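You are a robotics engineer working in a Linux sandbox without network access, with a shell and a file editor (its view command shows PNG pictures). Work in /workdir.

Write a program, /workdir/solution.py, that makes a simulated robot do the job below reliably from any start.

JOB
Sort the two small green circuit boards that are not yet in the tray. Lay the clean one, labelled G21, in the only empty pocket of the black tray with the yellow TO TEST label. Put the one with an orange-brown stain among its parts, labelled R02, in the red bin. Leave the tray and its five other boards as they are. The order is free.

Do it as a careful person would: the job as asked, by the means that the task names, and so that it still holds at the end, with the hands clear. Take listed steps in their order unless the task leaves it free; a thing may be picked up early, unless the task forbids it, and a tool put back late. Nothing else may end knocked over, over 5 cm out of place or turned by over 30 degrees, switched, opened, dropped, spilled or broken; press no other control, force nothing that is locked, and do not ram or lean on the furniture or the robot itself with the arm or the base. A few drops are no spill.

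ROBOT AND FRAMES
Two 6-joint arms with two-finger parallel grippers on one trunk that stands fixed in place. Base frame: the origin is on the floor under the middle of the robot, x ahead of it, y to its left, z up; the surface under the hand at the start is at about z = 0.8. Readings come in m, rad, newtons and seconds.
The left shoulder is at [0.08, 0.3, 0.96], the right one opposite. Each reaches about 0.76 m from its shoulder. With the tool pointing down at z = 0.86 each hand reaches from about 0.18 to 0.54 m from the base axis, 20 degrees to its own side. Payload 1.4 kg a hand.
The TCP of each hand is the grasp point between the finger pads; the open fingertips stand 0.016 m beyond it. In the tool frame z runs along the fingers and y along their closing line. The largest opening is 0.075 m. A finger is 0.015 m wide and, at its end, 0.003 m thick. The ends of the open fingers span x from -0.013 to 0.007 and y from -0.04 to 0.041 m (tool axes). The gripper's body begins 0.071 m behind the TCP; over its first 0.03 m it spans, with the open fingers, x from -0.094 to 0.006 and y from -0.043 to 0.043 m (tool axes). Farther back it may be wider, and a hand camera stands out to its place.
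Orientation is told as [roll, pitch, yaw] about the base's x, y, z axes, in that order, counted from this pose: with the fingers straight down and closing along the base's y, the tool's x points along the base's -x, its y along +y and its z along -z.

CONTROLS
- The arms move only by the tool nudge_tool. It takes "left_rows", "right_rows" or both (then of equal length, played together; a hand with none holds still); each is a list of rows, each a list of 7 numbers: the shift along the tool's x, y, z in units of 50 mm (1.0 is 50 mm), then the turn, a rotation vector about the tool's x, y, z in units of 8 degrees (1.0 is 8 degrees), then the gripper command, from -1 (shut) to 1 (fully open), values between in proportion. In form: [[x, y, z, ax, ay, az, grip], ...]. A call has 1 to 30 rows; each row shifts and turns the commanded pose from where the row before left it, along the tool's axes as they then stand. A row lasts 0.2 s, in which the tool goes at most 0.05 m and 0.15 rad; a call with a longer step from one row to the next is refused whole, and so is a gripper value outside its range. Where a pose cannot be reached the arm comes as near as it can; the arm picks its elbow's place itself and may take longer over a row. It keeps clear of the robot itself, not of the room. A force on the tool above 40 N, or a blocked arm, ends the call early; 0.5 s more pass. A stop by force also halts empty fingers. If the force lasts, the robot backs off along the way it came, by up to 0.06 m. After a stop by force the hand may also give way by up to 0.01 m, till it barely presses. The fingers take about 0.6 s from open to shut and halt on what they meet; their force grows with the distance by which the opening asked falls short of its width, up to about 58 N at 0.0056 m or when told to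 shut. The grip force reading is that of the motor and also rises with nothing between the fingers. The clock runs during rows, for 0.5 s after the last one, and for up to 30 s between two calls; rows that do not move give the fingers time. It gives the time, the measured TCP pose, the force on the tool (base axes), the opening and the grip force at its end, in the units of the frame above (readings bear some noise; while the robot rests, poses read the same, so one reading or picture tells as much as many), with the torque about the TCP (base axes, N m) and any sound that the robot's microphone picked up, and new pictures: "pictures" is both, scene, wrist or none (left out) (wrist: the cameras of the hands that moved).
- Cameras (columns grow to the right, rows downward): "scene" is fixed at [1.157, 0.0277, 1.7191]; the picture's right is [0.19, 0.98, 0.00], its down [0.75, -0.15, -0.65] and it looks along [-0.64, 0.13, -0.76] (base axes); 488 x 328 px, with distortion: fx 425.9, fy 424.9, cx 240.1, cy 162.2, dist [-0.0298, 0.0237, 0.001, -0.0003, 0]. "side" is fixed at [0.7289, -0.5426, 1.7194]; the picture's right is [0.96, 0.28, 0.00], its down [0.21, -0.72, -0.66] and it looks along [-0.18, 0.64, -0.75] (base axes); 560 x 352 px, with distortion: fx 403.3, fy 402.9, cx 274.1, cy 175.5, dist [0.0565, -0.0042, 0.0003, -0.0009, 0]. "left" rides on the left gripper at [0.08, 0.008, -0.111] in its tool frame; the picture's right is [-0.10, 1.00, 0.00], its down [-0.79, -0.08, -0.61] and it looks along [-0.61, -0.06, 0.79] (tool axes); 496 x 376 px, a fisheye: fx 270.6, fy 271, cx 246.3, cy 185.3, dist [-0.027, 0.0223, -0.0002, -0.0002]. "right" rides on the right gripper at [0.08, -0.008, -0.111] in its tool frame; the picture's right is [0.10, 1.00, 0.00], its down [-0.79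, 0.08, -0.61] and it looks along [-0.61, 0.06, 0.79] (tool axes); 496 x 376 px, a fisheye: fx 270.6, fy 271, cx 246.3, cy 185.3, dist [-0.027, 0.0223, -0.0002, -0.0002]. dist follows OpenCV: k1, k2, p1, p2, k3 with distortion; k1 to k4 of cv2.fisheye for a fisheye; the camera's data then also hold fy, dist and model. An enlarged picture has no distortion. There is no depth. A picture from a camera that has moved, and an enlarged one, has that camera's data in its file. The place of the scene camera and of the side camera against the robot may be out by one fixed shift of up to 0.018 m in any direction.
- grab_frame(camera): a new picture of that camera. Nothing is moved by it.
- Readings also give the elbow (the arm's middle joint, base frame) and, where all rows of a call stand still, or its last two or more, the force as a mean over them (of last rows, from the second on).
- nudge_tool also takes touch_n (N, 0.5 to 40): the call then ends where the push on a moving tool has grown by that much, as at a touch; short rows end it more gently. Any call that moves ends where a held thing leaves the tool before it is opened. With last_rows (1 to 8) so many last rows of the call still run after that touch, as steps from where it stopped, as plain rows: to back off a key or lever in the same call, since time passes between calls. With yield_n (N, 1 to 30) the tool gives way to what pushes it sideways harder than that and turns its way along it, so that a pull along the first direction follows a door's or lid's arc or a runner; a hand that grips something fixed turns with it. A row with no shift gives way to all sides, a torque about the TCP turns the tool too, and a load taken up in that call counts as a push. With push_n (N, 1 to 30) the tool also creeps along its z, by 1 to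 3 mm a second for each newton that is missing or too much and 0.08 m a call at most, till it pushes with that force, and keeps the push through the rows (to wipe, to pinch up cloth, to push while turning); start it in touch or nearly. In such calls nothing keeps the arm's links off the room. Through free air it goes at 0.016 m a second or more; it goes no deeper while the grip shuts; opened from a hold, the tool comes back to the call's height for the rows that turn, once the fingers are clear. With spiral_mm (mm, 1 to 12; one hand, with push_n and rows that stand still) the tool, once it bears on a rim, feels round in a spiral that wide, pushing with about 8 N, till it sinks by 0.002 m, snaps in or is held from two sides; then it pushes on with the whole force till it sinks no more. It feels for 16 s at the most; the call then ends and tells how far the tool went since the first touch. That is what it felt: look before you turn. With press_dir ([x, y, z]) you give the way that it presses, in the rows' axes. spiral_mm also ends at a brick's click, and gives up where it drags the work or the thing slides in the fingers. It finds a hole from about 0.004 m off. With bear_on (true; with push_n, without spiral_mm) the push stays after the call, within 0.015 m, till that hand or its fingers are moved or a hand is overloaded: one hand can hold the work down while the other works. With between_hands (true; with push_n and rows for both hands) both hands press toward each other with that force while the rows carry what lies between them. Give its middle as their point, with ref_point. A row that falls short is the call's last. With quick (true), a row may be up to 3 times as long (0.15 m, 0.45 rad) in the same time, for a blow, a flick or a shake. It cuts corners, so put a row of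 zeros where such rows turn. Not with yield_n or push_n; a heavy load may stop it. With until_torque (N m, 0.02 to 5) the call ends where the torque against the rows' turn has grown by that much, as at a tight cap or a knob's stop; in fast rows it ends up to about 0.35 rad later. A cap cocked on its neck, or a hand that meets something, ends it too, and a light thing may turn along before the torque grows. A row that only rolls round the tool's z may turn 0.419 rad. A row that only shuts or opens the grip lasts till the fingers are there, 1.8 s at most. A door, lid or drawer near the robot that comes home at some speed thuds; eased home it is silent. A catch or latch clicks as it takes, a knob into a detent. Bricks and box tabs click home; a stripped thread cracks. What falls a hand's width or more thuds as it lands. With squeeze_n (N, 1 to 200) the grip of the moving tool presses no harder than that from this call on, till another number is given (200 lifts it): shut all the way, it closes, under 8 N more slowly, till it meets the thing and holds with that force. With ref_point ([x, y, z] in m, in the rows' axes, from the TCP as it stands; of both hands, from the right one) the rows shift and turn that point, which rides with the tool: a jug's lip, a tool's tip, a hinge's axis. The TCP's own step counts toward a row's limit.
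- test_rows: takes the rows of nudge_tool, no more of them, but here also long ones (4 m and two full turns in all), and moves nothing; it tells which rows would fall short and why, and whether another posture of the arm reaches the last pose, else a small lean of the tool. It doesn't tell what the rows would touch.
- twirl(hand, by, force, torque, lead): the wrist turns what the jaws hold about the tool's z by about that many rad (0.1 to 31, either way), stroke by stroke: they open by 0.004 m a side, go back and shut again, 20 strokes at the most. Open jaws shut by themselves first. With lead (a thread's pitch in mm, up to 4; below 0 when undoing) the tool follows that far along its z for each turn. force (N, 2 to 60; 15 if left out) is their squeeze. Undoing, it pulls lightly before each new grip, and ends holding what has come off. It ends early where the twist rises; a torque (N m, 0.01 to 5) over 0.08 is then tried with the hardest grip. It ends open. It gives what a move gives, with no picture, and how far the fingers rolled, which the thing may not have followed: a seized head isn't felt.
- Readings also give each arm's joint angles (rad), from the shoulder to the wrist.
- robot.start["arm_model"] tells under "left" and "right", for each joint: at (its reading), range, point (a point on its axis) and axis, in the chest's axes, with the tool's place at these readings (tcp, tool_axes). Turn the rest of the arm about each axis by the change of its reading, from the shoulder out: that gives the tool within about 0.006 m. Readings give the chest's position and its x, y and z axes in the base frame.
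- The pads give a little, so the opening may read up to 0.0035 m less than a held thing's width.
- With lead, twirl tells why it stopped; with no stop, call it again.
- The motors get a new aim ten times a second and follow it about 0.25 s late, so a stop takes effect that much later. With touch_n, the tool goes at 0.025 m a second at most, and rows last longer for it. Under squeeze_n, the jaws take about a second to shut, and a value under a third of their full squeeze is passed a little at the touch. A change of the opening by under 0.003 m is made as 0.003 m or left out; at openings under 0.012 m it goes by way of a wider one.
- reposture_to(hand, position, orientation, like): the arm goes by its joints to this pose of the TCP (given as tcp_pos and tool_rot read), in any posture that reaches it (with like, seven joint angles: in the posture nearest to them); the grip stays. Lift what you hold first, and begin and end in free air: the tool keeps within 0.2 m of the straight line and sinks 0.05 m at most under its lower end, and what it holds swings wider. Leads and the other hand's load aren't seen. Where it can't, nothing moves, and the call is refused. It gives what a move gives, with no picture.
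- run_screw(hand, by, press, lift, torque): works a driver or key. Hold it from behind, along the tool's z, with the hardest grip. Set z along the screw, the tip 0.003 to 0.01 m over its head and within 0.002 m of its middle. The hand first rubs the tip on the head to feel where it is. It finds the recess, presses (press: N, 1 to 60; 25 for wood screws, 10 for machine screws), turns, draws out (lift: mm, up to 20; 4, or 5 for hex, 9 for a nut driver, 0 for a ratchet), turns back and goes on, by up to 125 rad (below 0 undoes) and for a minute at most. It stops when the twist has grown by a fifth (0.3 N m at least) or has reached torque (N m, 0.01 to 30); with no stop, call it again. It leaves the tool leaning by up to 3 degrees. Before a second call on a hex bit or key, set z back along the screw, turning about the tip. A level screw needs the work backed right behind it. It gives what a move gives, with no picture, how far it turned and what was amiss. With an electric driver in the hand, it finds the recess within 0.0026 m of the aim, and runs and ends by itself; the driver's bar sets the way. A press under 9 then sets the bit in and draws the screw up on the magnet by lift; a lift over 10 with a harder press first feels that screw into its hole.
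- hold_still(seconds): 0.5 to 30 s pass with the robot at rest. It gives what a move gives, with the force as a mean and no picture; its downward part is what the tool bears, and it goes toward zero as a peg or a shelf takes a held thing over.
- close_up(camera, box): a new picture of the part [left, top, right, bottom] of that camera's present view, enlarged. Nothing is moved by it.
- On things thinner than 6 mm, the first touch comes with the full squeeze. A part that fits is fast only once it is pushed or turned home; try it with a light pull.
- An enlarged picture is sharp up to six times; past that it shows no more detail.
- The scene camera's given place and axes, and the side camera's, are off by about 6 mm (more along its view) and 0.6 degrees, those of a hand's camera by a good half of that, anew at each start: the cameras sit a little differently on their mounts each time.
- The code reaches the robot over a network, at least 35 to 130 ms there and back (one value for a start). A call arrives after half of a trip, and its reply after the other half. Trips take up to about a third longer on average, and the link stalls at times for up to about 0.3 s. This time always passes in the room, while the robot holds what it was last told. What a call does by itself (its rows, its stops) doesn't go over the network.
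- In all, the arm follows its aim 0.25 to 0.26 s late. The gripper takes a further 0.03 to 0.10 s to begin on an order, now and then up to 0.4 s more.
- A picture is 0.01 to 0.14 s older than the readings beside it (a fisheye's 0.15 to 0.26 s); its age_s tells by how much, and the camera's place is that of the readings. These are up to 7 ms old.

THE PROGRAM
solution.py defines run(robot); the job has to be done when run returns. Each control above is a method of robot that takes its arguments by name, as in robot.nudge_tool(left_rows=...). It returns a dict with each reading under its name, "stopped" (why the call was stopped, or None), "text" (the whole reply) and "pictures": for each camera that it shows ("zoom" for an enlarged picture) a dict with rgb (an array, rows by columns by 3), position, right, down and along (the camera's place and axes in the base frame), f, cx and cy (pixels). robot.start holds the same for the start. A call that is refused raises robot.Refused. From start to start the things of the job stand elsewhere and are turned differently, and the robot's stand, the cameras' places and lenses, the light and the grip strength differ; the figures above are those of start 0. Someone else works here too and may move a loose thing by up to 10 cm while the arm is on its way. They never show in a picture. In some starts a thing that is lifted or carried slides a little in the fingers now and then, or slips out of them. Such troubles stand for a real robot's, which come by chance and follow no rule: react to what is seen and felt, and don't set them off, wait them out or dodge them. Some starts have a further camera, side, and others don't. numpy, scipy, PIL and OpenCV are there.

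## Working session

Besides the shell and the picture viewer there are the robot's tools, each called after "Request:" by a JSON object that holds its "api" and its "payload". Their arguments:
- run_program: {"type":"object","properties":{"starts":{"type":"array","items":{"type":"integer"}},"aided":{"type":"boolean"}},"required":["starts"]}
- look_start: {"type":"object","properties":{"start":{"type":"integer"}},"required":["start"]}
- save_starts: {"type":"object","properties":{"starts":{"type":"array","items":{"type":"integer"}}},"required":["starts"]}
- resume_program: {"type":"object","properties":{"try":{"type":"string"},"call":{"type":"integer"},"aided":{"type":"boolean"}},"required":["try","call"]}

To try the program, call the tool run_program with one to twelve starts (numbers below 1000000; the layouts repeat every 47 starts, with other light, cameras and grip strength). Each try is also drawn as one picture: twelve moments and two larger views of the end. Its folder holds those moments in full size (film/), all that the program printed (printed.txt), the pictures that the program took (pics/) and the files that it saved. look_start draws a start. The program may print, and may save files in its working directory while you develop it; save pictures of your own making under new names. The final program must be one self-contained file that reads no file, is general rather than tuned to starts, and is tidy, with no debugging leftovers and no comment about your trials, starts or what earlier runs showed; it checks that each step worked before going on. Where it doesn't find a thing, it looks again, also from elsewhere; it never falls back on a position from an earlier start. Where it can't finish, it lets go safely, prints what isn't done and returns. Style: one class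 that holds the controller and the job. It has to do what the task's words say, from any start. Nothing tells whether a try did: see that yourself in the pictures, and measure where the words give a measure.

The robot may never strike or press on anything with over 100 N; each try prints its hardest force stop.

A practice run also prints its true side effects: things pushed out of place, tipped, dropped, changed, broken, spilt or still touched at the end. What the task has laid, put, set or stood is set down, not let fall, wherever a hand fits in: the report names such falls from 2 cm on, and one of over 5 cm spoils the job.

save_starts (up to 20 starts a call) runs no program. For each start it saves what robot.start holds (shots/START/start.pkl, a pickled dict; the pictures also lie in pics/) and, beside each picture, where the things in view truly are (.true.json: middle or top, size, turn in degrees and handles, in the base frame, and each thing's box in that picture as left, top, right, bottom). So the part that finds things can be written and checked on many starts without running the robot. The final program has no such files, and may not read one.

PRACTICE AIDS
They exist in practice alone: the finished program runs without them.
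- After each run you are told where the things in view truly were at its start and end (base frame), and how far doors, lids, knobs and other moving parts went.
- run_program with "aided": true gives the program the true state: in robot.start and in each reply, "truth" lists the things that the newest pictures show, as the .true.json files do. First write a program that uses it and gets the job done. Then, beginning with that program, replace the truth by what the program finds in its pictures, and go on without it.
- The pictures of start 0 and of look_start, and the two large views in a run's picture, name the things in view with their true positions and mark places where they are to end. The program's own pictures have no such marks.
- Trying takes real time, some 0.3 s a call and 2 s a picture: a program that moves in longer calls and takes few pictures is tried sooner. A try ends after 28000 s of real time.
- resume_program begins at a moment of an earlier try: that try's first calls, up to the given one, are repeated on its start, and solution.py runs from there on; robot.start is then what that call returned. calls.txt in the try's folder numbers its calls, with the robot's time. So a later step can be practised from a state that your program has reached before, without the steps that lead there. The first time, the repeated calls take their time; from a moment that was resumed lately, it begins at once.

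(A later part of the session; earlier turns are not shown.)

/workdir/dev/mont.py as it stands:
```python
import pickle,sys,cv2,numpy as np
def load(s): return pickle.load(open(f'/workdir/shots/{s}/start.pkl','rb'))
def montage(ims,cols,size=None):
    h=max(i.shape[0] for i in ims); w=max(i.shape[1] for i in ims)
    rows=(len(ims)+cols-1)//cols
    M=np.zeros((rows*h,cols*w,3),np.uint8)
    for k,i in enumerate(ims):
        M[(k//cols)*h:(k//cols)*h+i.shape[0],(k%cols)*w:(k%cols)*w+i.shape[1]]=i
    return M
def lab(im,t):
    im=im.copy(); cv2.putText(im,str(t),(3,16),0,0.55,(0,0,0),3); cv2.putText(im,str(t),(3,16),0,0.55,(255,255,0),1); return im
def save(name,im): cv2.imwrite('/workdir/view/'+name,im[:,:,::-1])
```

View /workdir/view/s0.png

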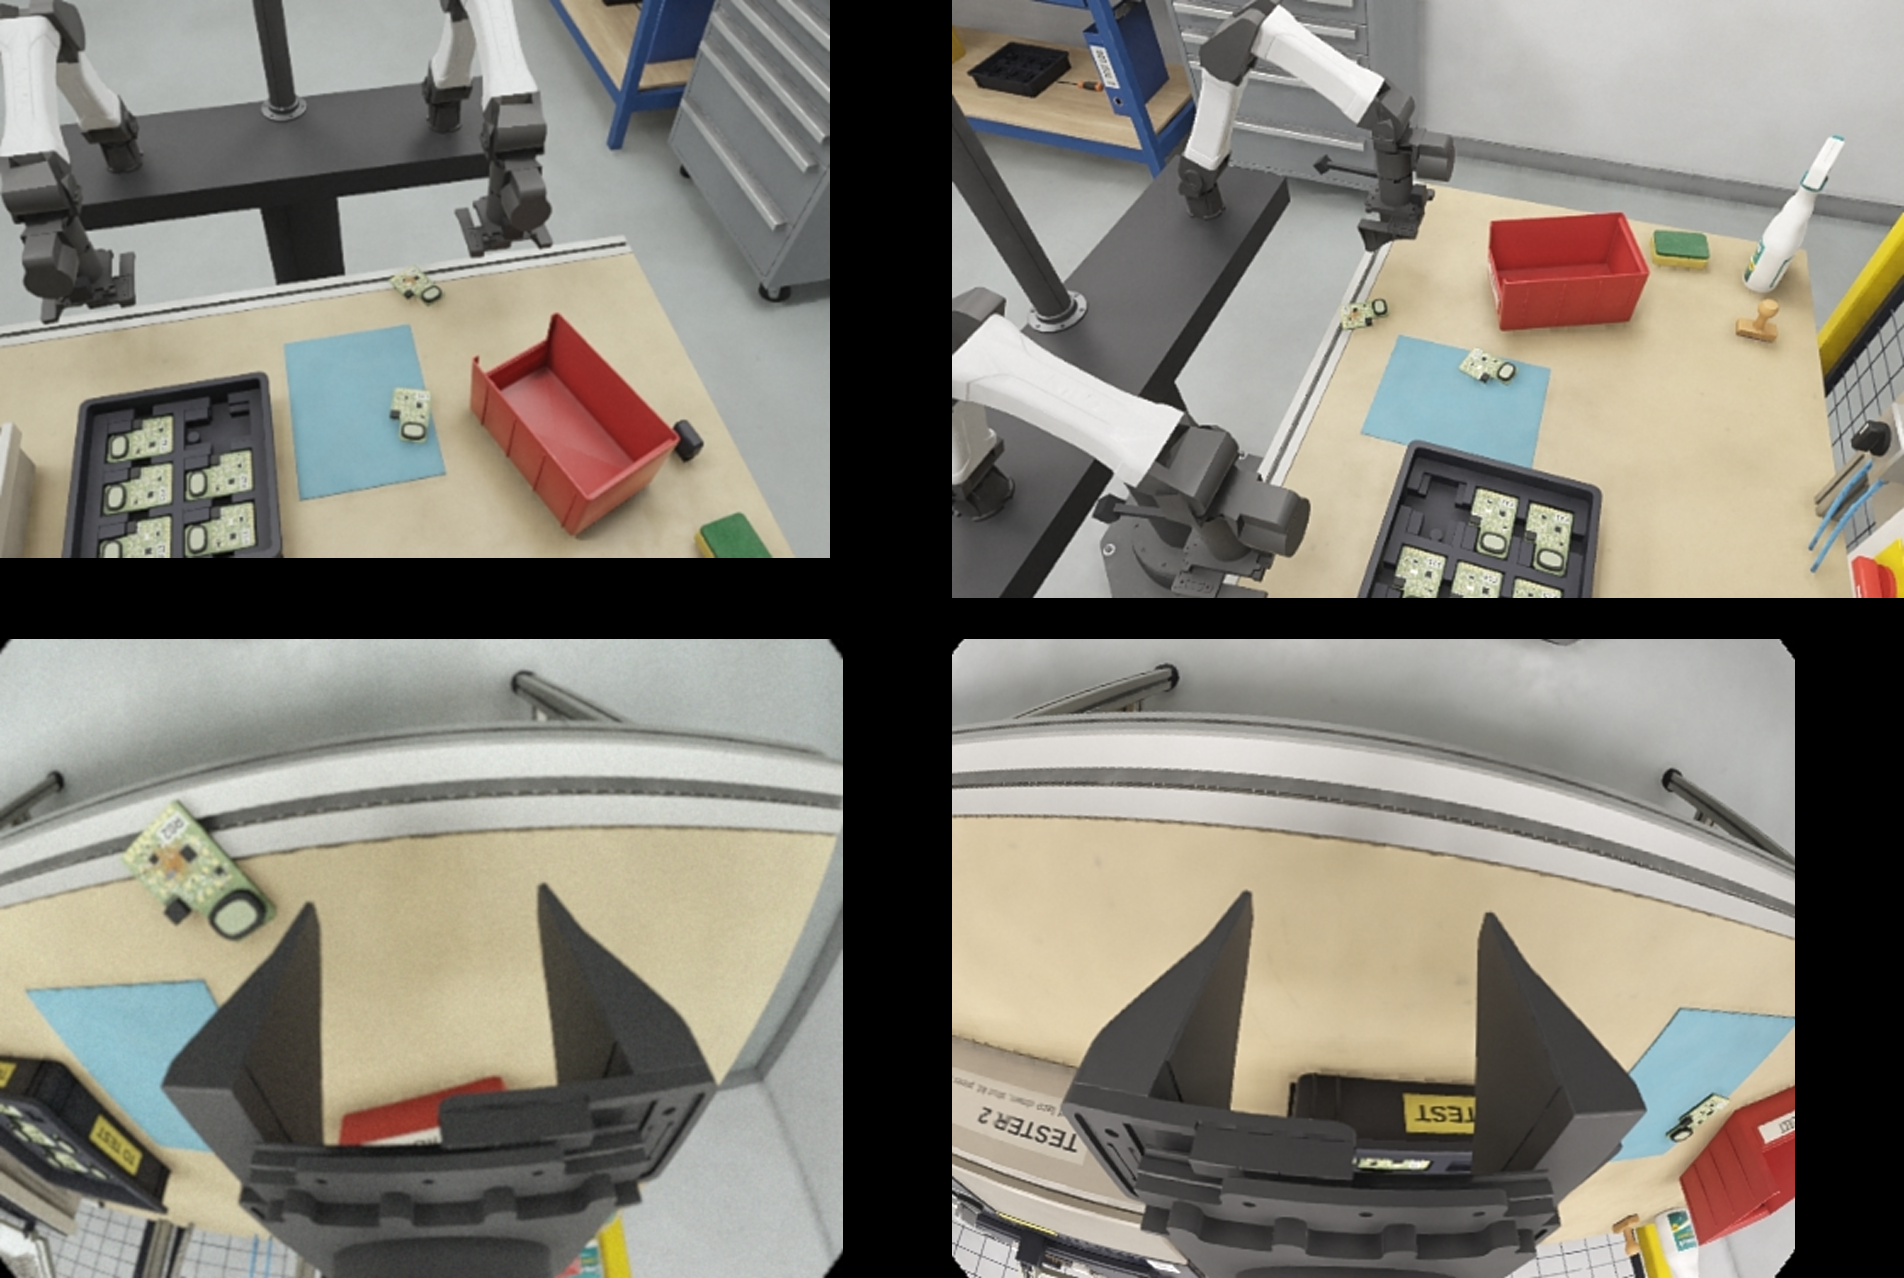

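View /workdir/view/scene0.png

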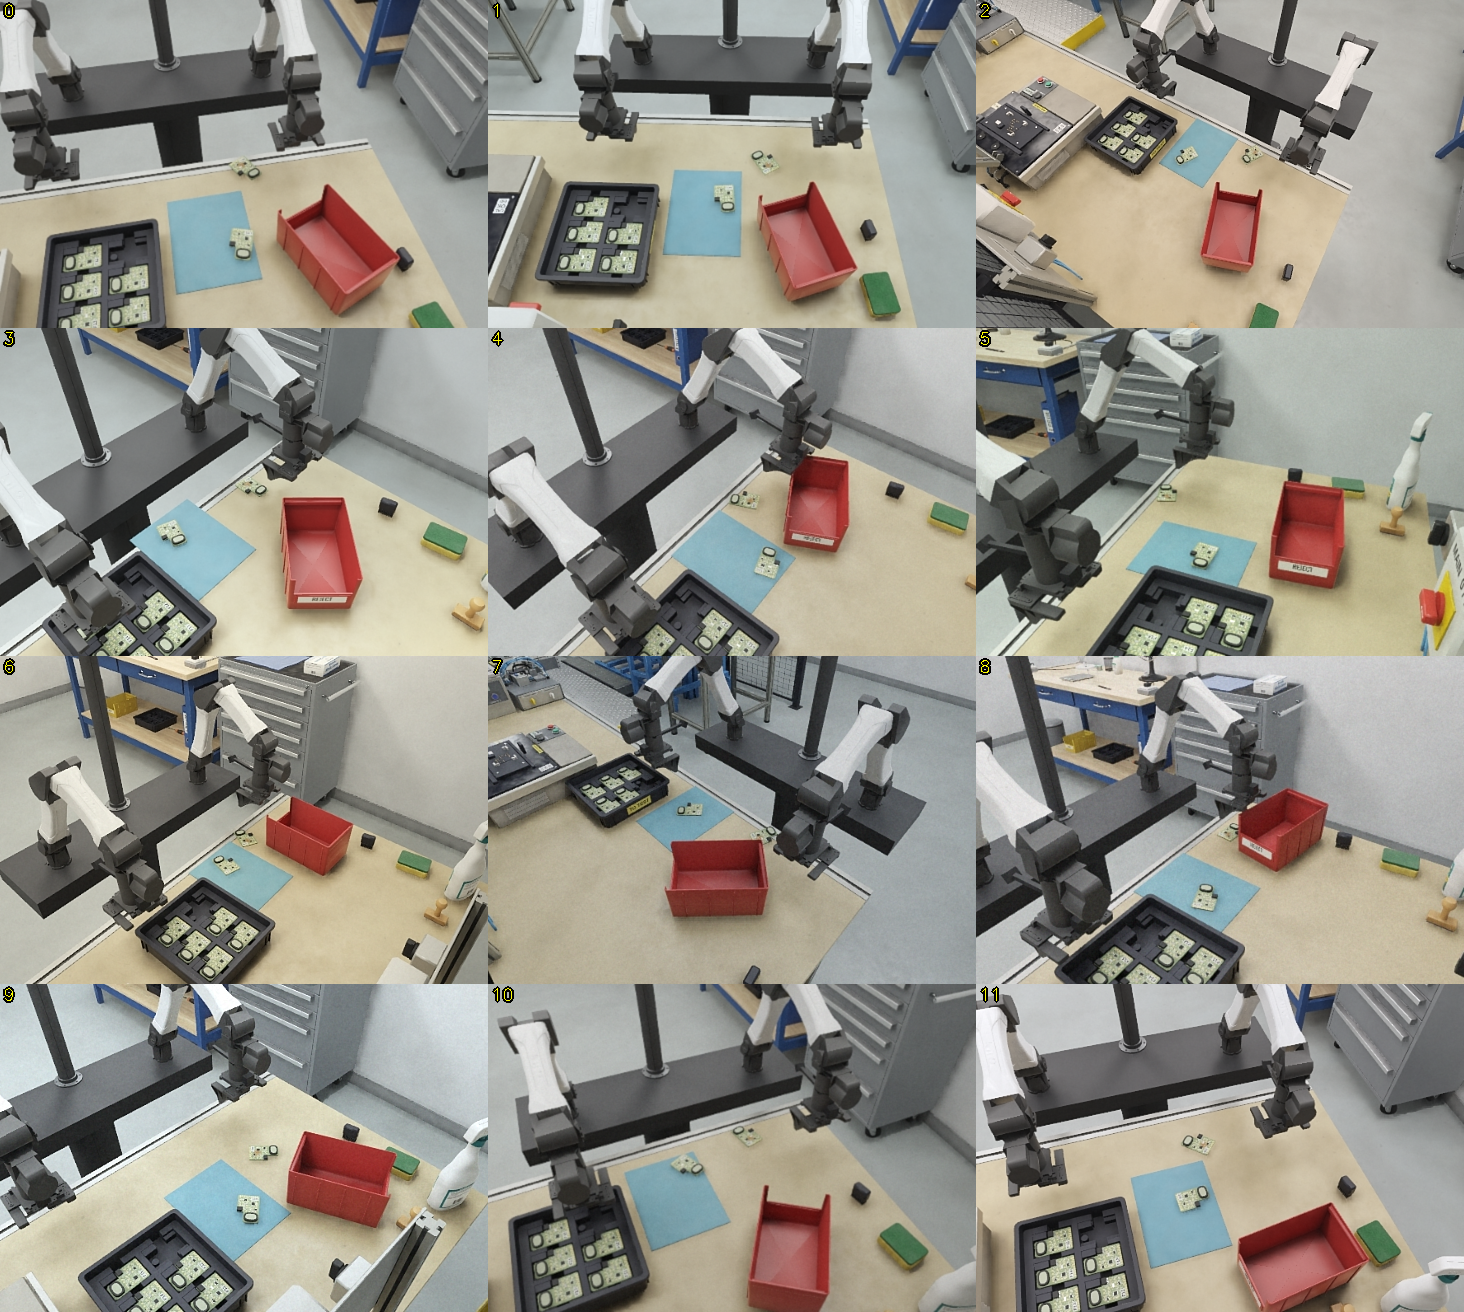

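```bash
cd /workdir; cat > dev/tab.py <<'E'
import json,sys
sys.path.insert(0,'/workdir/dev')
from mont import *
for s in range(34):
    d=load(s)
    T=json.load(open(f'shots/{s}/pics/000_scene.true.json'))['things']
    o=f'{s:2d} '
    bs=[t for t in T if t['name']=='circuit board']
    for t in T:
        if t['name']=='circuit board' and t['centre'][2]<0.82+ (T[0]['centre'][2]-0.808): o+=f"B{t['centre']} {t['yaw']:.0f} "
        if 'pocket' in t['name']: o+=f"P{t['top']} {t['yaw']:.0f} "
        if 'bin' in t['name']: o+=f"BIN{t['centre']} {t['yaw']:.0f} "
        if 'board tray' in t['name']: o+=f"T{t['centre'][:2]} {t['yaw']:.0f} "
    print(o, 'side' in d['pictures'])
names=set()
for s in range(34):
    for t in json.load(open(f'shots/{s}/pics/000_scene.true.json'))['things']: names.add((t['name'],tuple(t.get('size',()))))
print(names)
for s in range(34):
    d=load(s); p=d['pictures']
    print(s,d['left_tcp_pos'],d['right_tcp_pos'],d['chest position'],[(c,p[c]['rgb'].shape[:2],round(p[c]['f']),p[c]['model']) for c in p], p['scene']['position'])
E
python3 dev/tab.py
```

```text
 0 B[0.647, 0.118, 0.808] -108 P[0.63, -0.148, 0.832] 180 B[0.414, 0.176, 0.805] -63 BIN[0.728, 0.313, 0.862] -69 T[0.704, -0.2] 180  True
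 1 B[0.577, 0.002, 0.808] -86 P[0.629, -0.248, 0.832] 180 B[0.444, 0.118, 0.805] 122 BIN[0.72, 0.195, 0.862] -71 T[0.703, -0.3] 180  True
 2 B[0.58, -0.081, 0.808] -118 P[0.546, -0.248, 0.832] 180 B[0.441, 0.13, 0.805] -117 BIN[0.747, 0.222, 0.862] -69 T[0.62, -0.3] 180  True
 3 B[0.3, -0.015, 0.808] -109 P[0.378, -0.198, 0.832] 180 B[0.338, 0.255, 0.805] -92 BIN[0.629, 0.154, 0.862] 43 T[0.452, -0.25] 180  True
 4 B[0.563, 0.051, 0.808] 17 P[0.496, -0.19, 0.832] 180 B[0.384, 0.184, 0.805] 114 BIN[0.571, 0.258, 0.862] 27 T[0.57, -0.242] 180  True
 5 B[0.58, 0.001, 0.808] 177 P[0.576, -0.198, 0.832] 180 B[0.378, 0.228, 0.805] 20 BIN[0.807, 0.11, 0.862] 6 T[0.65, -0.25] 180  True
 6 B[0.416, 0.056, 0.808] 76 P[0.496, -0.145, 0.832] 180 B[0.379, 0.201, 0.805] 62 BIN[0.569, 0.285, 0.862] -91 T[0.57, -0.197] 180  True
 7 B[0.452, -0.135, 0.808] -136 P[0.496, -0.32, 0.832] 180 B[0.366, 0.123, 0.805] 69 BIN[0.609, 0.163, 0.862] 46 T[0.57, -0.372] 180  True
 8 B[0.518, 0.021, 0.808] 21 P[0.496, -0.166, 0.832] 180 B[0.407, 0.302, 0.805] -4 BIN[0.563, 0.335, 0.862] -10 T[0.57, -0.218] 180  True
 9 B[0.699, 0.079, 0.808] -139 P[0.666, -0.148, 0.832] 180 B[0.588, 0.253, 0.805] -44 BIN[0.821, 0.279, 0.862] 116 T[0.74, -0.2] 180  True
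10 B[0.345, -0.035, 0.808] -65 P[0.439, -0.298, 0.832] 180 B[0.295, 0.167, 0.805] 104 BIN[0.704, 0.069, 0.862] -125 T[0.513, -0.35] 180  True
11 B[0.53, 0.044, 0.808] 2 P[0.565, -0.198, 0.832] 180 B[0.358, 0.104, 0.805] 137 BIN[0.779, 0.216, 0.862] 6 T[0.639, -0.25] 180  True
12 B[0.517, -0.085, 0.808] 166 P[0.546, -0.302, 0.832] 180 B[0.427, 0.091, 0.805] 173 BIN[0.801, 0.067, 0.862] 119 T[0.62, -0.354] 180  True
13 B[0.646, 0.005, 0.808] -143 P[0.617, -0.148, 0.832] 180 B[0.427, 0.324, 0.805] 157 BIN[0.649, 0.321, 0.862] 88 T[0.691, -0.2] 180  True
14 B[0.359, -0.043, 0.808] -7 P[0.446, -0.213, 0.832] 180 B[0.375, 0.233, 0.805] -123 BIN[0.608, 0.218, 0.862] 87 T[0.52, -0.265] 180  True
15 B[0.586, -0.007, 0.808] 41 P[0.593, -0.148, 0.832] 180 B[0.409, 0.273, 0.805] -85 BIN[0.672, 0.305, 0.862] 61 T[0.667, -0.2] 180  True
16 B[0.522, -0.09, 0.808] 132 P[0.54, -0.298, 0.832] 180 B[0.426, 0.197, 0.805] -71 BIN[0.681, 0.155, 0.862] -67 T[0.614, -0.35] 180  True
17 B[0.511, 0.155, 0.808] -7 P[0.496, -0.109, 0.832] 180 B[0.473, 0.275, 0.805] 106 BIN[0.677, 0.274, 0.862] 89 T[0.57, -0.161] 180  True
18 B[0.661, 0.011, 0.808] -113 P[0.599, -0.198, 0.832] 180 B[0.542, 0.249, 0.805] -37 BIN[0.768, 0.28, 0.862] 176 T[0.673, -0.25] 180  True
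19 B[0.418, 0.065, 0.808] -130 P[0.496, -0.097, 0.832] 180 B[0.466, 0.252, 0.805] -25 BIN[0.708, 0.305, 0.862] -83 T[0.57, -0.149] 180  True
20 B[0.62, -0.082, 0.808] -17 P[0.546, -0.256, 0.832] 180 B[0.449, 0.149, 0.805] 84 BIN[0.777, 0.175, 0.862] 115 T[0.62, -0.308] 180  True
21 B[0.501, -0.025, 0.808] -27 P[0.496, -0.234, 0.832] 180 B[0.423, 0.17, 0.805] 118 BIN[0.74, 0.201, 0.862] -21 T[0.57, -0.286] 180  True
22 B[0.344, -0.038, 0.808] 96 P[0.415, -0.198, 0.832] 180 B[0.285, 0.283, 0.805] 8 BIN[0.655, 0.199, 0.862] -102 T[0.489, -0.25] 180  True
23 B[0.467, 0.077, 0.808] -179 P[0.556, -0.148, 0.832] 180 B[0.368, 0.196, 0.805] -8 BIN[0.635, 0.296, 0.862] -151 T[0.63, -0.2] 180  True
24 B[0.4, 0.041, 0.808] -99 P[0.488, -0.198, 0.832] 180 B[0.407, 0.25, 0.805] -166 BIN[0.752, 0.236, 0.862] -99 T[0.562, -0.25] 180  True
25 B[0.52, 0.066, 0.808] 135 P[0.496, -0.103, 0.832] 180 B[0.385, 0.325, 0.805] -99 BIN[0.582, 0.384, 0.862] -7 T[0.57, -0.155] 180  True
26 B[0.541, 0.066, 0.808] 119 P[0.549, -0.148, 0.832] 180 B[0.371, 0.232, 0.805] -115 BIN[0.79, 0.273, 0.862] -16 T[0.623, -0.2] 180  True
27 B[0.522, -0.017, 0.808] -56 P[0.536, -0.198, 0.832] 180 B[0.429, 0.144, 0.805] 69 BIN[0.707, 0.232, 0.862] 102 T[0.61, -0.25] 180  True
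28 B[0.41, 0.02, 0.808] 18 P[0.485, -0.198, 0.832] 180 B[0.417, 0.185, 0.805] -38 BIN[0.702, 0.213, 0.862] 171 T[0.559, -0.25] 180  True
29 B[0.622, -0.079, 0.808] -44 P[0.546, -0.27, 0.832] 180 B[0.395, 0.071, 0.805] -104 BIN[0.651, 0.252, 0.862] 87 T[0.62, -0.322] 180  True
30 B[0.47, 0.031, 0.808] 97 P[0.456, -0.198, 0.832] 180 B[0.303, 0.165, 0.805] -66 BIN[0.735, 0.224, 0.862] -143 T[0.53, -0.25] 180  True
31 B[0.31, -0.034, 0.808] -32 P[0.384, -0.198, 0.832] 180 B[0.328, 0.234, 0.805] 10 BIN[0.511, 0.284, 0.862] -153 T[0.458, -0.25] 180  True
32 B[0.576, 0.088, 0.808] 3 P[0.523, -0.148, 0.832] 180 B[0.394, 0.328, 0.805] -170 BIN[0.667, 0.273, 0.862] -63 T[0.597, -0.2] 180  True
33 B[0.481, 0.046, 0.808] -122 P[0.525, -0.198, 0.832] 180 B[0.345, 0.251, 0.805] 47 BIN[0.55, 0.284, 0.862] 24 T[0.599, -0.25] 180  True
{('reject bin', (0.15, 0.235, 0.125)), ('small board tray', (0.267, 0.258, 0.065)), ('near tester power switch', ()), ('nest brush', (0.044, 0.022, 0.048)), ('circuit board', (0.056, 0.084, 0.01)), ('near tester start button', ()), ('sponge', ()), ('feed tray free pocket', (0.061, 0.089)), ('near tester reset button', ()), ('rework mat', (0.26, 0.2, 0.003))}
0 [0.3966, 0.3013, 0.8858] [0.3963, -0.3008, 0.8845] [-0.0, 0.0002, 0.9601] [('scene', (328, 488), 426, 'radial'), ('right', (376, 496), 271, 'fisheye'), ('left', (376, 496), 271, 'fisheye'), ('side', (352, 560), 403, 'radial')] [1.157  0.0277 1.7191]
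1 [0.3977, 0.2998, 0.8847] [0.3967, -0.3026, 0.8844] [-0.0001, -0.0001, 0.9601] [('scene', (328, 488), 370, 'radial'), ('right', (376, 496), 271, 'fisheye'), ('left', (376, 496), 271, 'fisheye'), ('side', (352, 560), 366, 'radial')] [1.0796 0.0297 1.7221]
2 [0.3973, 0.303, 0.8858] [0.3968, -0.3007, 0.8846] [-0.0, 0.0001, 0.9601] [('scene', (328, 488), 285, 'radial'), ('right', (376, 496), 271, 'fisheye'), ('left', (376, 496), 271, 'fisheye'), ('side', (352, 560), 436, 'radial')] [1.0154 0.3245 1.7381]
3 [0.3966, 0.2999, 0.8849] [0.3936, -0.2978, 0.8844] [0.0002, -0.0002, 0.96] [('scene', (328, 488), 426, 'radial'), ('right', (376, 496), 271, 'fisheye'), ('left', (376, 496), 271, 'fisheye'), ('side', (352, 560), 379, 'radial')] [ 0.8987 -0.3842  1.6754]
4 [0.3991, 0.2997, 0.886] [0.398, -0.301, 0.8848] [0.0, 0.0002, 0.9601] [('scene', (328, 488), 382, 'radial'), ('right', (376, 496), 271, 'fisheye'), ('left', (376, 496), 271, 'fisheye'), ('side', (352, 560), 406, 'radial')] [ 0.8044 -0.4362  1.6594]
5 [0.3974, 0.3036, 0.8851] [0.3945, -0.3011, 0.8848] [-0.0001, -0.0001, 0.9601] [('scene', (328, 488), 403, 'radial'), ('right', (376, 496), 271, 'fisheye'), ('left', (376, 496), 271, 'fisheye'), ('side', (352, 560), 468, 'radial')] [ 0.8624 -0.6896  1.4584]
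6 [0.3072, 0.2977, 0.8848] [0.3962, -0.2992, 0.8842] [0.0002, 0.0002, 0.96] [('scene', (328, 488), 426, 'radial'), ('right', (376, 496), 271, 'fisheye'), ('left', (376, 496), 271, 'fisheye'), ('side', (352, 560), 468, 'radial')] [ 1.079  -0.6883  1.7549]
7 [0.3985, 0.3032, 0.8846] [0.3979, -0.301, 0.8845] [-0.0002, 0.0001, 0.9598] [('scene', (328, 488), 320, 'radial'), ('right', (376, 496), 271, 'fisheye'), ('left', (376, 496), 271, 'fisheye'), ('side', (352, 560), 390, 'radial')] [0.9227 0.5156 1.5397]
8 [0.3975, 0.2989, 0.8867] [0.3994, -0.3003, 0.8863] [0.0001, -0.0001, 0.9598] [('scene', (328, 488), 369, 'radial'), ('right', (376, 496), 271, 'fisheye'), ('left', (376, 496), 271, 'fisheye'), ('side', (352, 560), 440, 'radial')] [ 0.9353 -0.4997  1.4609]
9 [0.3991, 0.2994, 0.8866] [0.3969, -0.3001, 0.8842] [0.0001, 0.0001, 0.96] [('scene', (328, 488), 426, 'radial'), ('right', (376, 496), 271, 'fisheye'), ('left', (376, 496), 271, 'fisheye'), ('side', (352, 560), 468, 'radial')] [ 1.1438 -0.3785  1.6564]
10 [0.3942, 0.3032, 0.8904] [0.3983, -0.3009, 0.8857] [0.0, 0.0001, 0.9598] [('scene', (328, 488), 409, 'radial'), ('right', (376, 496), 271, 'fisheye'), ('left', (376, 496), 271, 'fisheye'), ('side', (352, 560), 329, 'radial')] [ 1.0568 -0.2423  1.6405]
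11 [0.3978, 0.2968, 0.8864] [0.3974, -0.3006, 0.8854] [0.0, 0.0001, 0.9601] [('scene', (328, 488), 424, 'radial'), ('right', (376, 496), 271, 'fisheye'), ('left', (376, 496), 271, 'fisheye'), ('side', (352, 560), 321, 'radial')] [ 1.0628 -0.0706  1.7596]
12 [0.3978, 0.299, 0.8851] [0.3974, -0.303, 0.8843] [0.0002, -0.0001, 0.96] [('scene', (328, 488), 426, 'radial'), ('right', (376, 496), 271, 'fisheye'), ('left', (376, 496), 271, 'fisheye'), ('side', (352, 560), 468, 'radial')] [ 1.2088 -0.3852  1.4929]
13 [0.3995, 0.3028, 0.8842] [0.3942, -0.2994, 0.8842] [-0.0001, 0.0, 0.96] [('scene', (328, 488), 401, 'radial'), ('right', (376, 496), 271, 'fisheye'), ('left', (376, 496), 271, 'fisheye'), ('side', (352, 560), 468, 'radial')] [1.1107 0.2268 1.635 ]
14 [0.3968, 0.3012, 0.8864] [0.3981, -0.3005, 0.8859] [-0.0001, -0.0001, 0.96] [('scene', (328, 488), 426, 'radial'), ('right', (376, 496), 271, 'fisheye'), ('left', (376, 496), 271, 'fisheye'), ('side', (352, 560), 468, 'radial')] [ 0.8928 -0.3023  1.6939]
15 [0.3969, 0.2987, 0.8846] [0.3973, -0.3027, 0.8845] [0.0003, -0.0001, 0.9601] [('scene', (328, 488), 361, 'radial'), ('right', (376, 496), 271, 'fisheye'), ('left', (376, 496), 271, 'fisheye'), ('side', (352, 560), 338, 'radial')] [ 0.6426 -0.5875  1.6708]
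16 [0.3974, 0.3017, 0.8851] [0.3987, -0.3007, 0.8844] [-0.0, 0.0, 0.96] [('scene', (328, 488), 358, 'radial'), ('right', (376, 496), 271, 'fisheye'), ('left', (376, 496), 271, 'fisheye'), ('side', (352, 560), 337, 'radial')] [ 0.9057 -0.5912  1.5476]
17 [0.3983, 0.3035, 0.8849] [0.3977, -0.2989, 0.8831] [0.0001, 0.0002, 0.9602] [('scene', (328, 488), 339, 'radial'), ('right', (376, 496), 271, 'fisheye'), ('left', (376, 496), 271, 'fisheye'), ('side', (352, 560), 468, 'radial')] [0.8135 0.6843 1.5118]
18 [0.3978, 0.3007, 0.885] [0.3958, -0.301, 0.8841] [0.0001, -0.0001, 0.9601] [('scene', (328, 488), 422, 'radial'), ('right', (376, 496), 271, 'fisheye'), ('left', (376, 496), 271, 'fisheye'), ('side', (352, 560), 346, 'radial')] [ 1.0277 -0.2394  1.7347]
19 [0.3998, 0.3015, 0.885] [0.3979, -0.3006, 0.8841] [0.0, 0.0001, 0.9603] [('scene', (328, 488), 426, 'radial'), ('right', (376, 496), 271, 'fisheye'), ('left', (376, 496), 271, 'fisheye'), ('side', (352, 560), 341, 'radial')] [ 0.9572 -0.5527  1.5564]
20 [0.3977, 0.2984, 0.8853] [0.398, -0.2969, 0.8843] [0.0001, -0.0001, 0.96] [('scene', (328, 488), 369, 'radial'), ('right', (376, 496), 271, 'fisheye'), ('left', (376, 496), 271, 'fisheye'), ('side', (352, 560), 378, 'radial')] [ 0.818  -0.6778  1.5659]
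21 [0.3977, 0.2998, 0.8844] [0.3961, -0.3032, 0.8842] [0.0001, 0.0001, 0.9598] [('scene', (328, 488), 373, 'radial'), ('right', (376, 496), 271, 'fisheye'), ('left', (376, 496), 271, 'fisheye'), ('side', (352, 560), 320, 'radial')] [ 0.7206 -0.6096  1.6501]
22 [0.397, 0.2986, 0.8846] [0.398, -0.3015, 0.8834] [-0.0002, 0.0, 0.96] [('scene', (328, 488), 341, 'radial'), ('right', (376, 496), 271, 'fisheye'), ('left', (376, 496), 271, 'fisheye'), ('side', (352, 560), 356, 'radial')] [0.9442 0.0269 1.7655]
23 [0.3975, 0.3002, 0.885] [0.3978, -0.3029, 0.8844] [-0.0002, -0.0001, 0.9599] [('scene', (328, 488), 426, 'radial'), ('right', (376, 496), 271, 'fisheye'), ('left', (376, 496), 271, 'fisheye'), ('side', (352, 560), 441, 'radial')] [ 1.1314 -0.2704  2.0478]
24 [0.3982, 0.2991, 0.8838] [0.3979, -0.2998, 0.8842] [0.0001, 0.0, 0.9601] [('scene', (328, 488), 426, 'radial'), ('right', (376, 496), 271, 'fisheye'), ('left', (376, 496), 271, 'fisheye'), ('side', (352, 560), 468, 'radial')] [ 1.0405 -0.5185  1.5636]
25 [0.3996, 0.3013, 0.8855] [0.3932, -0.3007, 0.8846] [0.0, 0.0, 0.96] [('scene', (328, 488), 352, 'radial'), ('right', (376, 496), 271, 'fisheye'), ('left', (376, 496), 271, 'fisheye'), ('side', (352, 560), 402, 'radial')] [0.4211 0.637  1.7792]
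26 [0.3932, 0.3001, 0.8882] [0.3992, -0.2999, 0.8844] [-0.0001, -0.0, 0.9601] [('scene', (328, 488), 403, 'radial'), ('right', (376, 496), 271, 'fisheye'), ('left', (376, 496), 271, 'fisheye'), ('side', (352, 560), 366, 'radial')] [ 0.6671 -0.5834  1.7278]
27 [0.3967, 0.2984, 0.8854] [0.3981, -0.2979, 0.8843] [0.0, 0.0002, 0.9599] [('scene', (328, 488), 358, 'radial'), ('right', (376, 496), 271, 'fisheye'), ('left', (376, 496), 271, 'fisheye'), ('side', (352, 560), 342, 'radial')] [ 0.603  -0.6619  1.6059]
28 [0.3963, 0.2997, 0.8858] [0.3977, -0.3031, 0.8846] [0.0002, 0.0, 0.9601] [('scene', (328, 488), 426, 'radial'), ('right', (376, 496), 271, 'fisheye'), ('left', (376, 496), 271, 'fisheye'), ('side', (352, 560), 332, 'radial')] [ 1.0986 -0.2611  1.6034]
29 [0.3975, 0.3009, 0.8857] [0.3977, -0.3031, 0.8845] [-0.0, 0.0001, 0.96] [('scene', (328, 488), 326, 'radial'), ('right', (376, 496), 271, 'fisheye'), ('left', (376, 496), 271, 'fisheye'), ('side', (352, 560), 358, 'radial')] [1.0464 0.4097 1.5652]
30 [0.3978, 0.2992, 0.8865] [0.3984, -0.2999, 0.8857] [0.0, 0.0002, 0.96] [('scene', (328, 488), 408, 'radial'), ('right', (376, 496), 271, 'fisheye'), ('left', (376, 496), 271, 'fisheye'), ('side', (352, 560), 313, 'radial')] [ 0.9637 -0.3944  1.729 ]
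31 [0.3063, 0.3003, 0.8844] [0.3964, -0.3029, 0.8843] [0.0001, 0.0, 0.96] [('scene', (328, 488), 426, 'radial'), ('right', (376, 496), 271, 'fisheye'), ('left', (376, 496), 271, 'fisheye'), ('side', (352, 560), 468, 'radial')] [0.9681 0.0248 1.6795]
32 [0.3992, 0.2999, 0.8841] [0.3983, -0.3008, 0.8837] [0.0002, -0.0002, 0.96] [('scene', (328, 488), 418, 'radial'), ('right', (376, 496), 271, 'fisheye'), ('left', (376, 496), 271, 'fisheye'), ('side', (352, 560), 425, 'radial')] [ 0.7047 -0.4378  1.7738]
33 [0.3062, 0.3006, 0.8863] [0.3989, -0.3002, 0.8858] [-0.0002, -0.0001, 0.9598] [('scene', (328, 488), 425, 'radial'), ('right', (376, 496), 271, 'fisheye'), ('left', (376, 496), 271, 'fisheye'), ('side', (352, 560), 468, 'radial')] [ 0.9662 -0.1018  1.6923]
```

```bash
cd /workdir; cat > solution.py <<'E'
import numpy as np, pickle
def proj(p,X):
    d=np.asarray(X)-p['position']; z=d@p['along']
    return np.array([p['cx']+p['f']*(d@p['right'])/z, p['cy']+p['f']*(d@p['down'])/z]), z
def run(robot):
    s=robot.start
    print(s['truth'])
    out=[]
    T=s['truth']
    if isinstance(T,dict): T=T.get('things',T)
    for cam in ('scene','side'):
        p=s['pictures'][cam]
        for t in T:
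            if t['name']=='circuit board' and t['centre'][2]<0.82: c=t['centre']; r=0.07
            elif 'pocket' in t['name']: c=t['top']; r=0.075
            elif 'board tray' in t['name']: c=t['centre']; r=0.2
            elif 'bin' in t['name']: c=t['centre']; r=0.17
            else: continue
            u,z=proj(p,c); h=r*p['f']/z
            try:
                o=robot.close_up(camera=cam,box=[int(u[0]-h),int(u[1]-h),int(u[0]+h),int(u[1]+h)])
                z=o['pictures']['zoom']; print(cam,t['name'],h,z['rgb'].shape,{k:v for k,v in z.items() if k!='rgb'},o['clock'] if 'clock' in o else None, list(o))
            except robot.Refused as e: print('ref',e)
    o=robot.close_up(camera='left',box=[60,80,200,200]); z=o['pictures']['zoom']; print(z['rgb'].shape,{k:v for k,v in z.items() if k!='rgb'}); print(o['text'])
    o=robot.close_up(camera='left',box=[120,100,380,300]); z=o['pictures']['zoom']; print(z['rgb'].shape,{k:v for k,v in z.items() if k!='rgb'})
    o=robot.test_rows(left_rows=[[-6,0,0,0,0,0,1]]); print(o)
    o=robot.hold_still(seconds=0.5); print(o['text'])
E
```

```text
(no output)
```

Request:
{"api": "run_program", "payload": {"starts": [0], "aided": true}}

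```text
start 0: the program ran to its end; ended at 2 s after 14 calls; force stops 0; side effects: none; picture: runs/003_start0/film.png
truly, at the start (base frame, m): circuit board middle [0.647, 0.118, 0.808], turned -108.0 degrees; feed tray free pocket top [0.63, -0.148, 0.832], turned 180.0 degrees; circuit board middle [0.414, 0.176, 0.805], turned -63.0 degrees; reject bin middle [0.728, 0.313, 0.862], turned -69.0 degrees; circuit board middle [0.631, -0.252, 0.837], turned 180.0 degrees; circuit board middle [0.704, -0.251, 0.837], turned -180.0 degrees; small board tray middle [0.704, -0.2, 0.832], turned 180.0 degrees; rework mat middle [0.614, 0.05, 0.801], turned 180.0 degrees; circuit board middle [0.704, -0.148, 0.837], turned 180.0 degrees; circuit board middle [0.777, -0.251, 0.837], turned -180.0 degrees; circuit board middle [0.778, -0.149, 0.837], turned 180.0 degrees; nest brush middle [0.77, 0.48, 0.824], turned -168.0 degrees; near tester start button middle [0.652, -0.632, 0.931], slid to -0.0 (shut 0.0, open 0.004)
truly, at the end (base frame, m): circuit board middle [0.647, 0.118, 0.808], turned -108.0 degrees; feed tray free pocket top [0.63, -0.148, 0.832], turned 180.0 degrees; circuit board middle [0.414, 0.176, 0.805], turned -63.0 degrees; reject bin middle [0.728, 0.313, 0.862], turned -69.0 degrees; circuit board middle [0.631, -0.252, 0.837], turned 180.0 degrees; circuit board middle [0.704, -0.251, 0.837], turned -180.0 degrees; small board tray middle [0.704, -0.2, 0.832], turned 180.0 degrees; rework mat middle [0.614, 0.05, 0.801], turned 180.0 degrees; circuit board middle [0.704, -0.148, 0.837], turned 180.0 degrees; circuit board middle [0.777, -0.251, 0.837], turned -180.0 degrees; circuit board middle [0.778, -0.149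, 0.837], turned 180.0 degrees; nest brush middle [0.77, 0.48, 0.824], turned -168.0 degrees; near tester start button middle [0.652, -0.632, 0.931], slid to -0.0 (shut 0.0, open 0.004)
truly, parts that move: near tester start button slides from 0 (shut) to 4 (open) mm: -0 at the start, -0 to -0 on the way, -0 at the end
1, 0.089], 'yaw': 180.0}, {'name': 'circuit board', 'centre': [0.414, 0.176, 0.805], 'size': [0.056, 0.084, 0.01], 'yaw': -63.0, 'tilt': 0, 'foot_top_z': [0.8, 0.81]}, {'name': 'reject bin', 'centre': [0.728, 0.313, 0.862], 'size': [0.15, 0.235, 0.125], 'yaw': -69.0, 'tilt': 0, 'foot_top_z': [0.8, 0.925], 'handles': [[0.621, 0.271, 0.865]]}, {'name': 'circuit board', 'centre': [0.631, -0.252, 0.837], 'size': [0.056, 0.084, 0.01], 'yaw': 180.0, 'tilt': 0, 'foot_top_z': [0.832, 0.842]}, {'name': 'circuit board', 'centre': [0.704, -0.251, 0.837], 'size': [0.056, 0.084, 0.01], 'yaw': -180.0, 'tilt': 0, 'foot_top_z': [0.832, 0.842]}, {'name': 'small board tray', 'centre': [0.704, -0.2, 0.832], 'size': [0.267, 0.258, 0.065], 'yaw': 180.0, 'tilt': 0, 'foot_top_z': [0.8, 0.865]}, {'name': 'rework mat', 'centre': [0.614, 0.05, 0.801], 'size': [0.26, 0.2, 0.003], 'yaw': 180.0, 'tilt': 0, 'foot_top_z': [0.8, 0.803]}, {'name': 'circuit board', 'centre': [0.704, -0.148, 0.837], 'size': [0.056, 0.084, 0.01], 'yaw': 180.0, 'tilt': 0, 'foot_top_z': [0.832, 0.842]}, {'name': 'circuit board', 'centre': [0.777, -0.251, 0.837], 'size': [0.056, 0.084, 0.01], 'yaw': -180.0, 'tilt': 0, 'foot_top_z': [0.832, 0.842]}, {'name': 'circuit board', 'centre': [0.778, -0.149, 0.837], 'size': [0.056, 0.084, 0.01], 'yaw': 180.0, 'tilt': 0, 'foot_top_z': [0.832, 0.842]}, {'name': 'nest brush', 'centre': [0.77, 0.48, 0.824], 'size': [0.044, 0.022, 0.048], 'yaw': -168.0, 'tilt': 0, 'foot_top_z':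 [0.8, 0.848]}, {'name': 'near tester start button', 'centre': [0.652, -0.632, 0.931], 'handles': [[0.652, -0.632, 0.936]], 'moves': 'slides', 'axis': [0.0, 0.0, -1.0], 'now': -0.0, 'shut_open': [0.0, 0.004]}], 'pictures': {}}
clock: 1.7
left_tcp_pos: [0.3966, 0.3015, 0.8858]
left_tool_rot: [-0.007, 0.002, 0.002]
left_contact_force: [-0.2, -0.1, 0.4]
left_mean force: [0.11, 0.07, 0.02]
left_moment: [0.02, -0.01, 0.04]
left_finger_gap: 0.0749
left_grasp_force: 0.0
left_joint angles: [-0.007, 0.466, 0.0, 1.627, 1.051, 1.564, -0.005]
left_elbow: [0.198, 0.3011, 1.1959]
right_tcp_pos: [0.3963, -0.301, 0.8845]
right_tool_rot: [0.007, 0.004, -0.004]
right_contact_force: [0.3, 0.0, 0.3]
right_mean force: [-0.2, 0.16, 0.31]
right_moment: [0.02, -0.01, 0.01]
right_finger_gap: 0.0749
right_grasp_force: 0.0
right_joint angles: [-0.005, 0.468, 0.0, 1.63, 1.047, 1.564, -0.003]
right_elbow: [0.199, -0.3008, 1.196]
chest position: [-0.0, 0.0002, 0.9601]
chest axes: [[1.0, 0.0, 0.0], [0.0, 1.0, 0.0], [0.0, 0.0, 1.0]]
```

```bash
cd /workdir; ls runs/003_start0 runs/003_start0/pics; cut -c1-700 runs/003_start0/printed.txt | sed -n 2,40p; cat runs/003_start0/calls.txt | cut -c1-200
```

```text
runs/003_start0:
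calls.txt
film
film.png
pics
printed.txt
solution.py

runs/003_start0/pics:
000_left.json
000_left.png
000_right.json
000_right.png
000_scene.json
000_scene.png
000_side.json
000_side.png
001_zoom.json
001_zoom.png
002_zoom.json
002_zoom.png
003_zoom.json
003_zoom.png
004_zoom.json
004_zoom.png
005_zoom.json
005_zoom.png
006_zoom.json
006_zoom.png
007_zoom.json
007_zoom.png
008_zoom.json
008_zoom.png
009_zoom.json
009_zoom.png
010_zoom.json
010_zoom.png
scene circuit board 28.959828958954713 (327, 488, 3) {'position': array([1.157 , 0.0277, 1.7191]), 'right': array([0.1941, 0.981 , 0.    ]), 'down': array([ 0.7472, -0.1479, -0.648 ]), 'along': array([-0.6357,  0.1258, -0.7616]), 'f': 2395.3, 'cx': 272.6, 'cy': -292.2, 'age_s': 0.031} None ['stopped', 'text', '5.62 times; it has an f, cx and cy of its own', 'truth', 'pictures']
scene feed tray free pocket 32.31325583479729 (327, 488, 3) {'position': array([1.157 , 0.0277, 1.7191]), 'right': array([0.1941, 0.981 , 0.    ]), 'down': array([ 0.7472, -0.1479, -0.648 ]), 'along': array([-0.6357,  0.1258, -0.7616]), 'f': 2161.6, 'cx': 847.8, 'cy': -289.3, 'age_s': 0.048} None ['stopped', 'text', '5.08 times; it has an f, cx and cy of its own', 'truth', 'pictures']
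scene circuit board 25.112878653741475 (327, 488, 3) {'position': array([1.157 , 0.0277, 1.7191]), 'right': array([0.1941, 0.981 , 0.    ]), 'down': array([ 0.7472, -0.1479, -0.648 ]), 'along': array([-0.6357,  0.1258, -0.7616]), 'f': 2778.7, 'cx': 244.5, 'cy': 132.3, 'age_s': 0.022} None ['stopped', 'text', '6.52 times; it has an f, cx and cy of its own', 'truth', 'pictures']
scene reject bin 75.31204836747095 (327, 488, 3) {'position': array([1.157 , 0.0277, 1.7191]), 'right': array([0.1941, 0.981 , 0.    ]), 'down': array([ 0.7472, -0.1479, -0.648 ]), 'along': array([-0.6357,  0.1258, -0.7616]), 'f': 922.1, 'cx': 55.7, 'cy': -21.3, 'age_s': 0.049} None ['stopped', 'text', '2.17 times; it has an f, cx and cy of its own', 'truth', 'pictures']
ref 376 is not a number from 0 to 328
side circuit board 25.255054490837317 (350, 560, 3) {'position': array([ 0.7289, -0.5426,  1.7194]), 'right': array([0.9605, 0.2784, 0.    ]), 'down': array([ 0.2081, -0.7177, -0.6645]), 'along': array([-0.185 ,  0.6382, -0.7473]), 'f': 2768.4, 'cx': 23.4, 'cy': -106.2, 'age_s': 0.037} None ['stopped', 'text', '6.86 times; it has an f, cx and cy of its own', 'truth', 'pictures']
side feed tray free pocket 32.40974046663426 (350, 560, 3) {'position': array([ 0.7289, -0.5426,  1.7194]), 'right': array([0.9605, 0.2784, 0.    ]), 'down': array([ 0.2081, -0.7177, -0.6645]), 'along': array([-0.185 ,  0.6382, -0.7473]), 'f': 2203.7, 'cx': 247.7, 'cy': -493.3, 'age_s': 0.044} None ['stopped', 'text', '5.46 times; it has an f, cx and cy of its own', 'truth', 'pictures']
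side circuit board 23.521949467443772 (350, 560, 3) {'position': array([ 0.7289, -0.5426,  1.7194]), 'right': array([0.9605, 0.2784, 0.    ]), 'down': array([ 0.2081, -0.7177, -0.6645]), 'along': array([-0.185 ,  0.6382, -0.7473]), 'f': 2997.9, 'cx': 536.6, 'cy': 115.4, 'age_s': 0.028} None ['stopped', 'text', '7.43 times; it has an f, cx and cy of its own', 'truth', 'pictures']
side reject bin 57.762553938452314 (350, 560, 3) {'position': array([ 0.7289, -0.5426,  1.7194]), 'right': array([0.9605, 0.2784, 0.    ]), 'down': array([ 0.2081, -0.7177, -0.6645]), 'along': array([-0.185 ,  0.6382, -0.7473]), 'f': 1216.9, 'cx': 40.0, 'cy': 221.5, 'age_s': 0.044} None ['stopped', 'text', '3.02 times; it has an f, cx and cy of its own', 'truth', 'pictures']
ref 420 is not a number from 0 to 352
(496, 496, 3) {'position': array([0.3167, 0.3101, 0.9956]), 'right': array([ 0.0974,  0.9952, -0.007 ]), 'down': array([ 0.7873, -0.0727,  0.6122]), 'along': array([ 0.6088, -0.0651, -0.7906]), 'f': 690.6, 'cx': 615.2, 'cy': 398.9, 'age_s': 0.24}
2.55 times; it has an f, cx and cy of its own
(496, 496, 3) {'position': array([0.3167, 0.3101, 0.9956]), 'right': array([ 0.0974,  0.9952, -0.007 ]), 'down': array([ 0.7873, -0.0727,  0.6122]), 'along': array([ 0.6088, -0.0651, -0.7906]), 'f': 439.3, 'cx': 239.3, 'cy': 216.9, 'age_s': 0.224}
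{'stopped': None, 'text': 'left hand would fall short: row 1 (row 1: joint 4 at its end (1 is at the shoulder); short by 0.173 m and 0.0 rad; no clear posture reaches the last pose from here)', 'left hand would fall short': 'row 1 (row 1: joint 4 at its end (1 is at the shoulder); short by 0.173 m and 0.0 rad; no clear posture reaches the last pose from here)', 'truth': [{'name': 'circuit board', 'centre': [0.647, 0.118, 0.808], 'size': [0.056, 0.084, 0.01], 'yaw': -108.0, 'tilt': 0, 'foot_top_z': [0.803, 0.813]}, {'name': 'feed tray free pocket', 'top': [0.63, -0.148, 0.832], 'size': [0.061, 0.089], 'yaw': 180.0}, {'name': 'circuit board', 'centre': [0.414, 0.176, 0.805], 'size': [0.056, 0.
clock: 1.7
left_tcp_pos: [0.3966, 0.3015, 0.8858]
left_tool_rot: [-0.007, 0.002, 0.002]
left_contact_force: [-0.2, -0.1, 0.4]
left_mean force: [0.11, 0.07, 0.02]
left_moment: [0.02, -0.01, 0.04]
left_finger_gap: 0.0749
left_grasp_force: 0.0
left_joint angles: [-0.007, 0.466, 0.0, 1.627, 1.051, 1.564, -0.005]
left_elbow: [0.198, 0.3011, 1.1959]
right_tcp_pos: [0.3963, -0.301, 0.8845]
right_tool_rot: [0.007, 0.004, -0.004]
right_contact_force: [0.3, 0.0, 0.3]
right_mean force: [-0.2, 0.16, 0.31]
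right_moment: [0.02, -0.01, 0.01]
right_finger_gap: 0.0749
right_grasp_force: 0.0
right_joint angles: [-0.005, 0.468, 0.0, 1.63, 1.047, 1.564, -0.003]
right_elbow: [0.199, -0.3008, 1.196]
chest position: [-0.0, 0.0002, 0.9601]
chest axes: [[1.0, 0.0, 0.0], [0.0, 1.0, 0.0], [0.0, 0.0, 1.0]]
1 0.1 s close_up
2 0.1 s close_up
3 0.1 s close_up
4 0.2 s close_up
5 0.3 s close_up
6 0.3 s close_up
7 0.4 s close_up
8 0.4 s close_up
9 0.5 s close_up
10 0.6 s close_up
11 0.6 s test_rows
12 1.7 s hold_still
```

```bash
cd /workdir; python3 -c "
import sys; sys.path.insert(0,'dev')
from mont import *
ims=[cv2.imread(f'runs/003_start0/pics/{i:03d}_zoom.png')[:,:,::-1] for i in (1,2,3,5,6,7,4,8,9)]
save('z.png',montage(ims,3))
"
```

```text
(no output)
```

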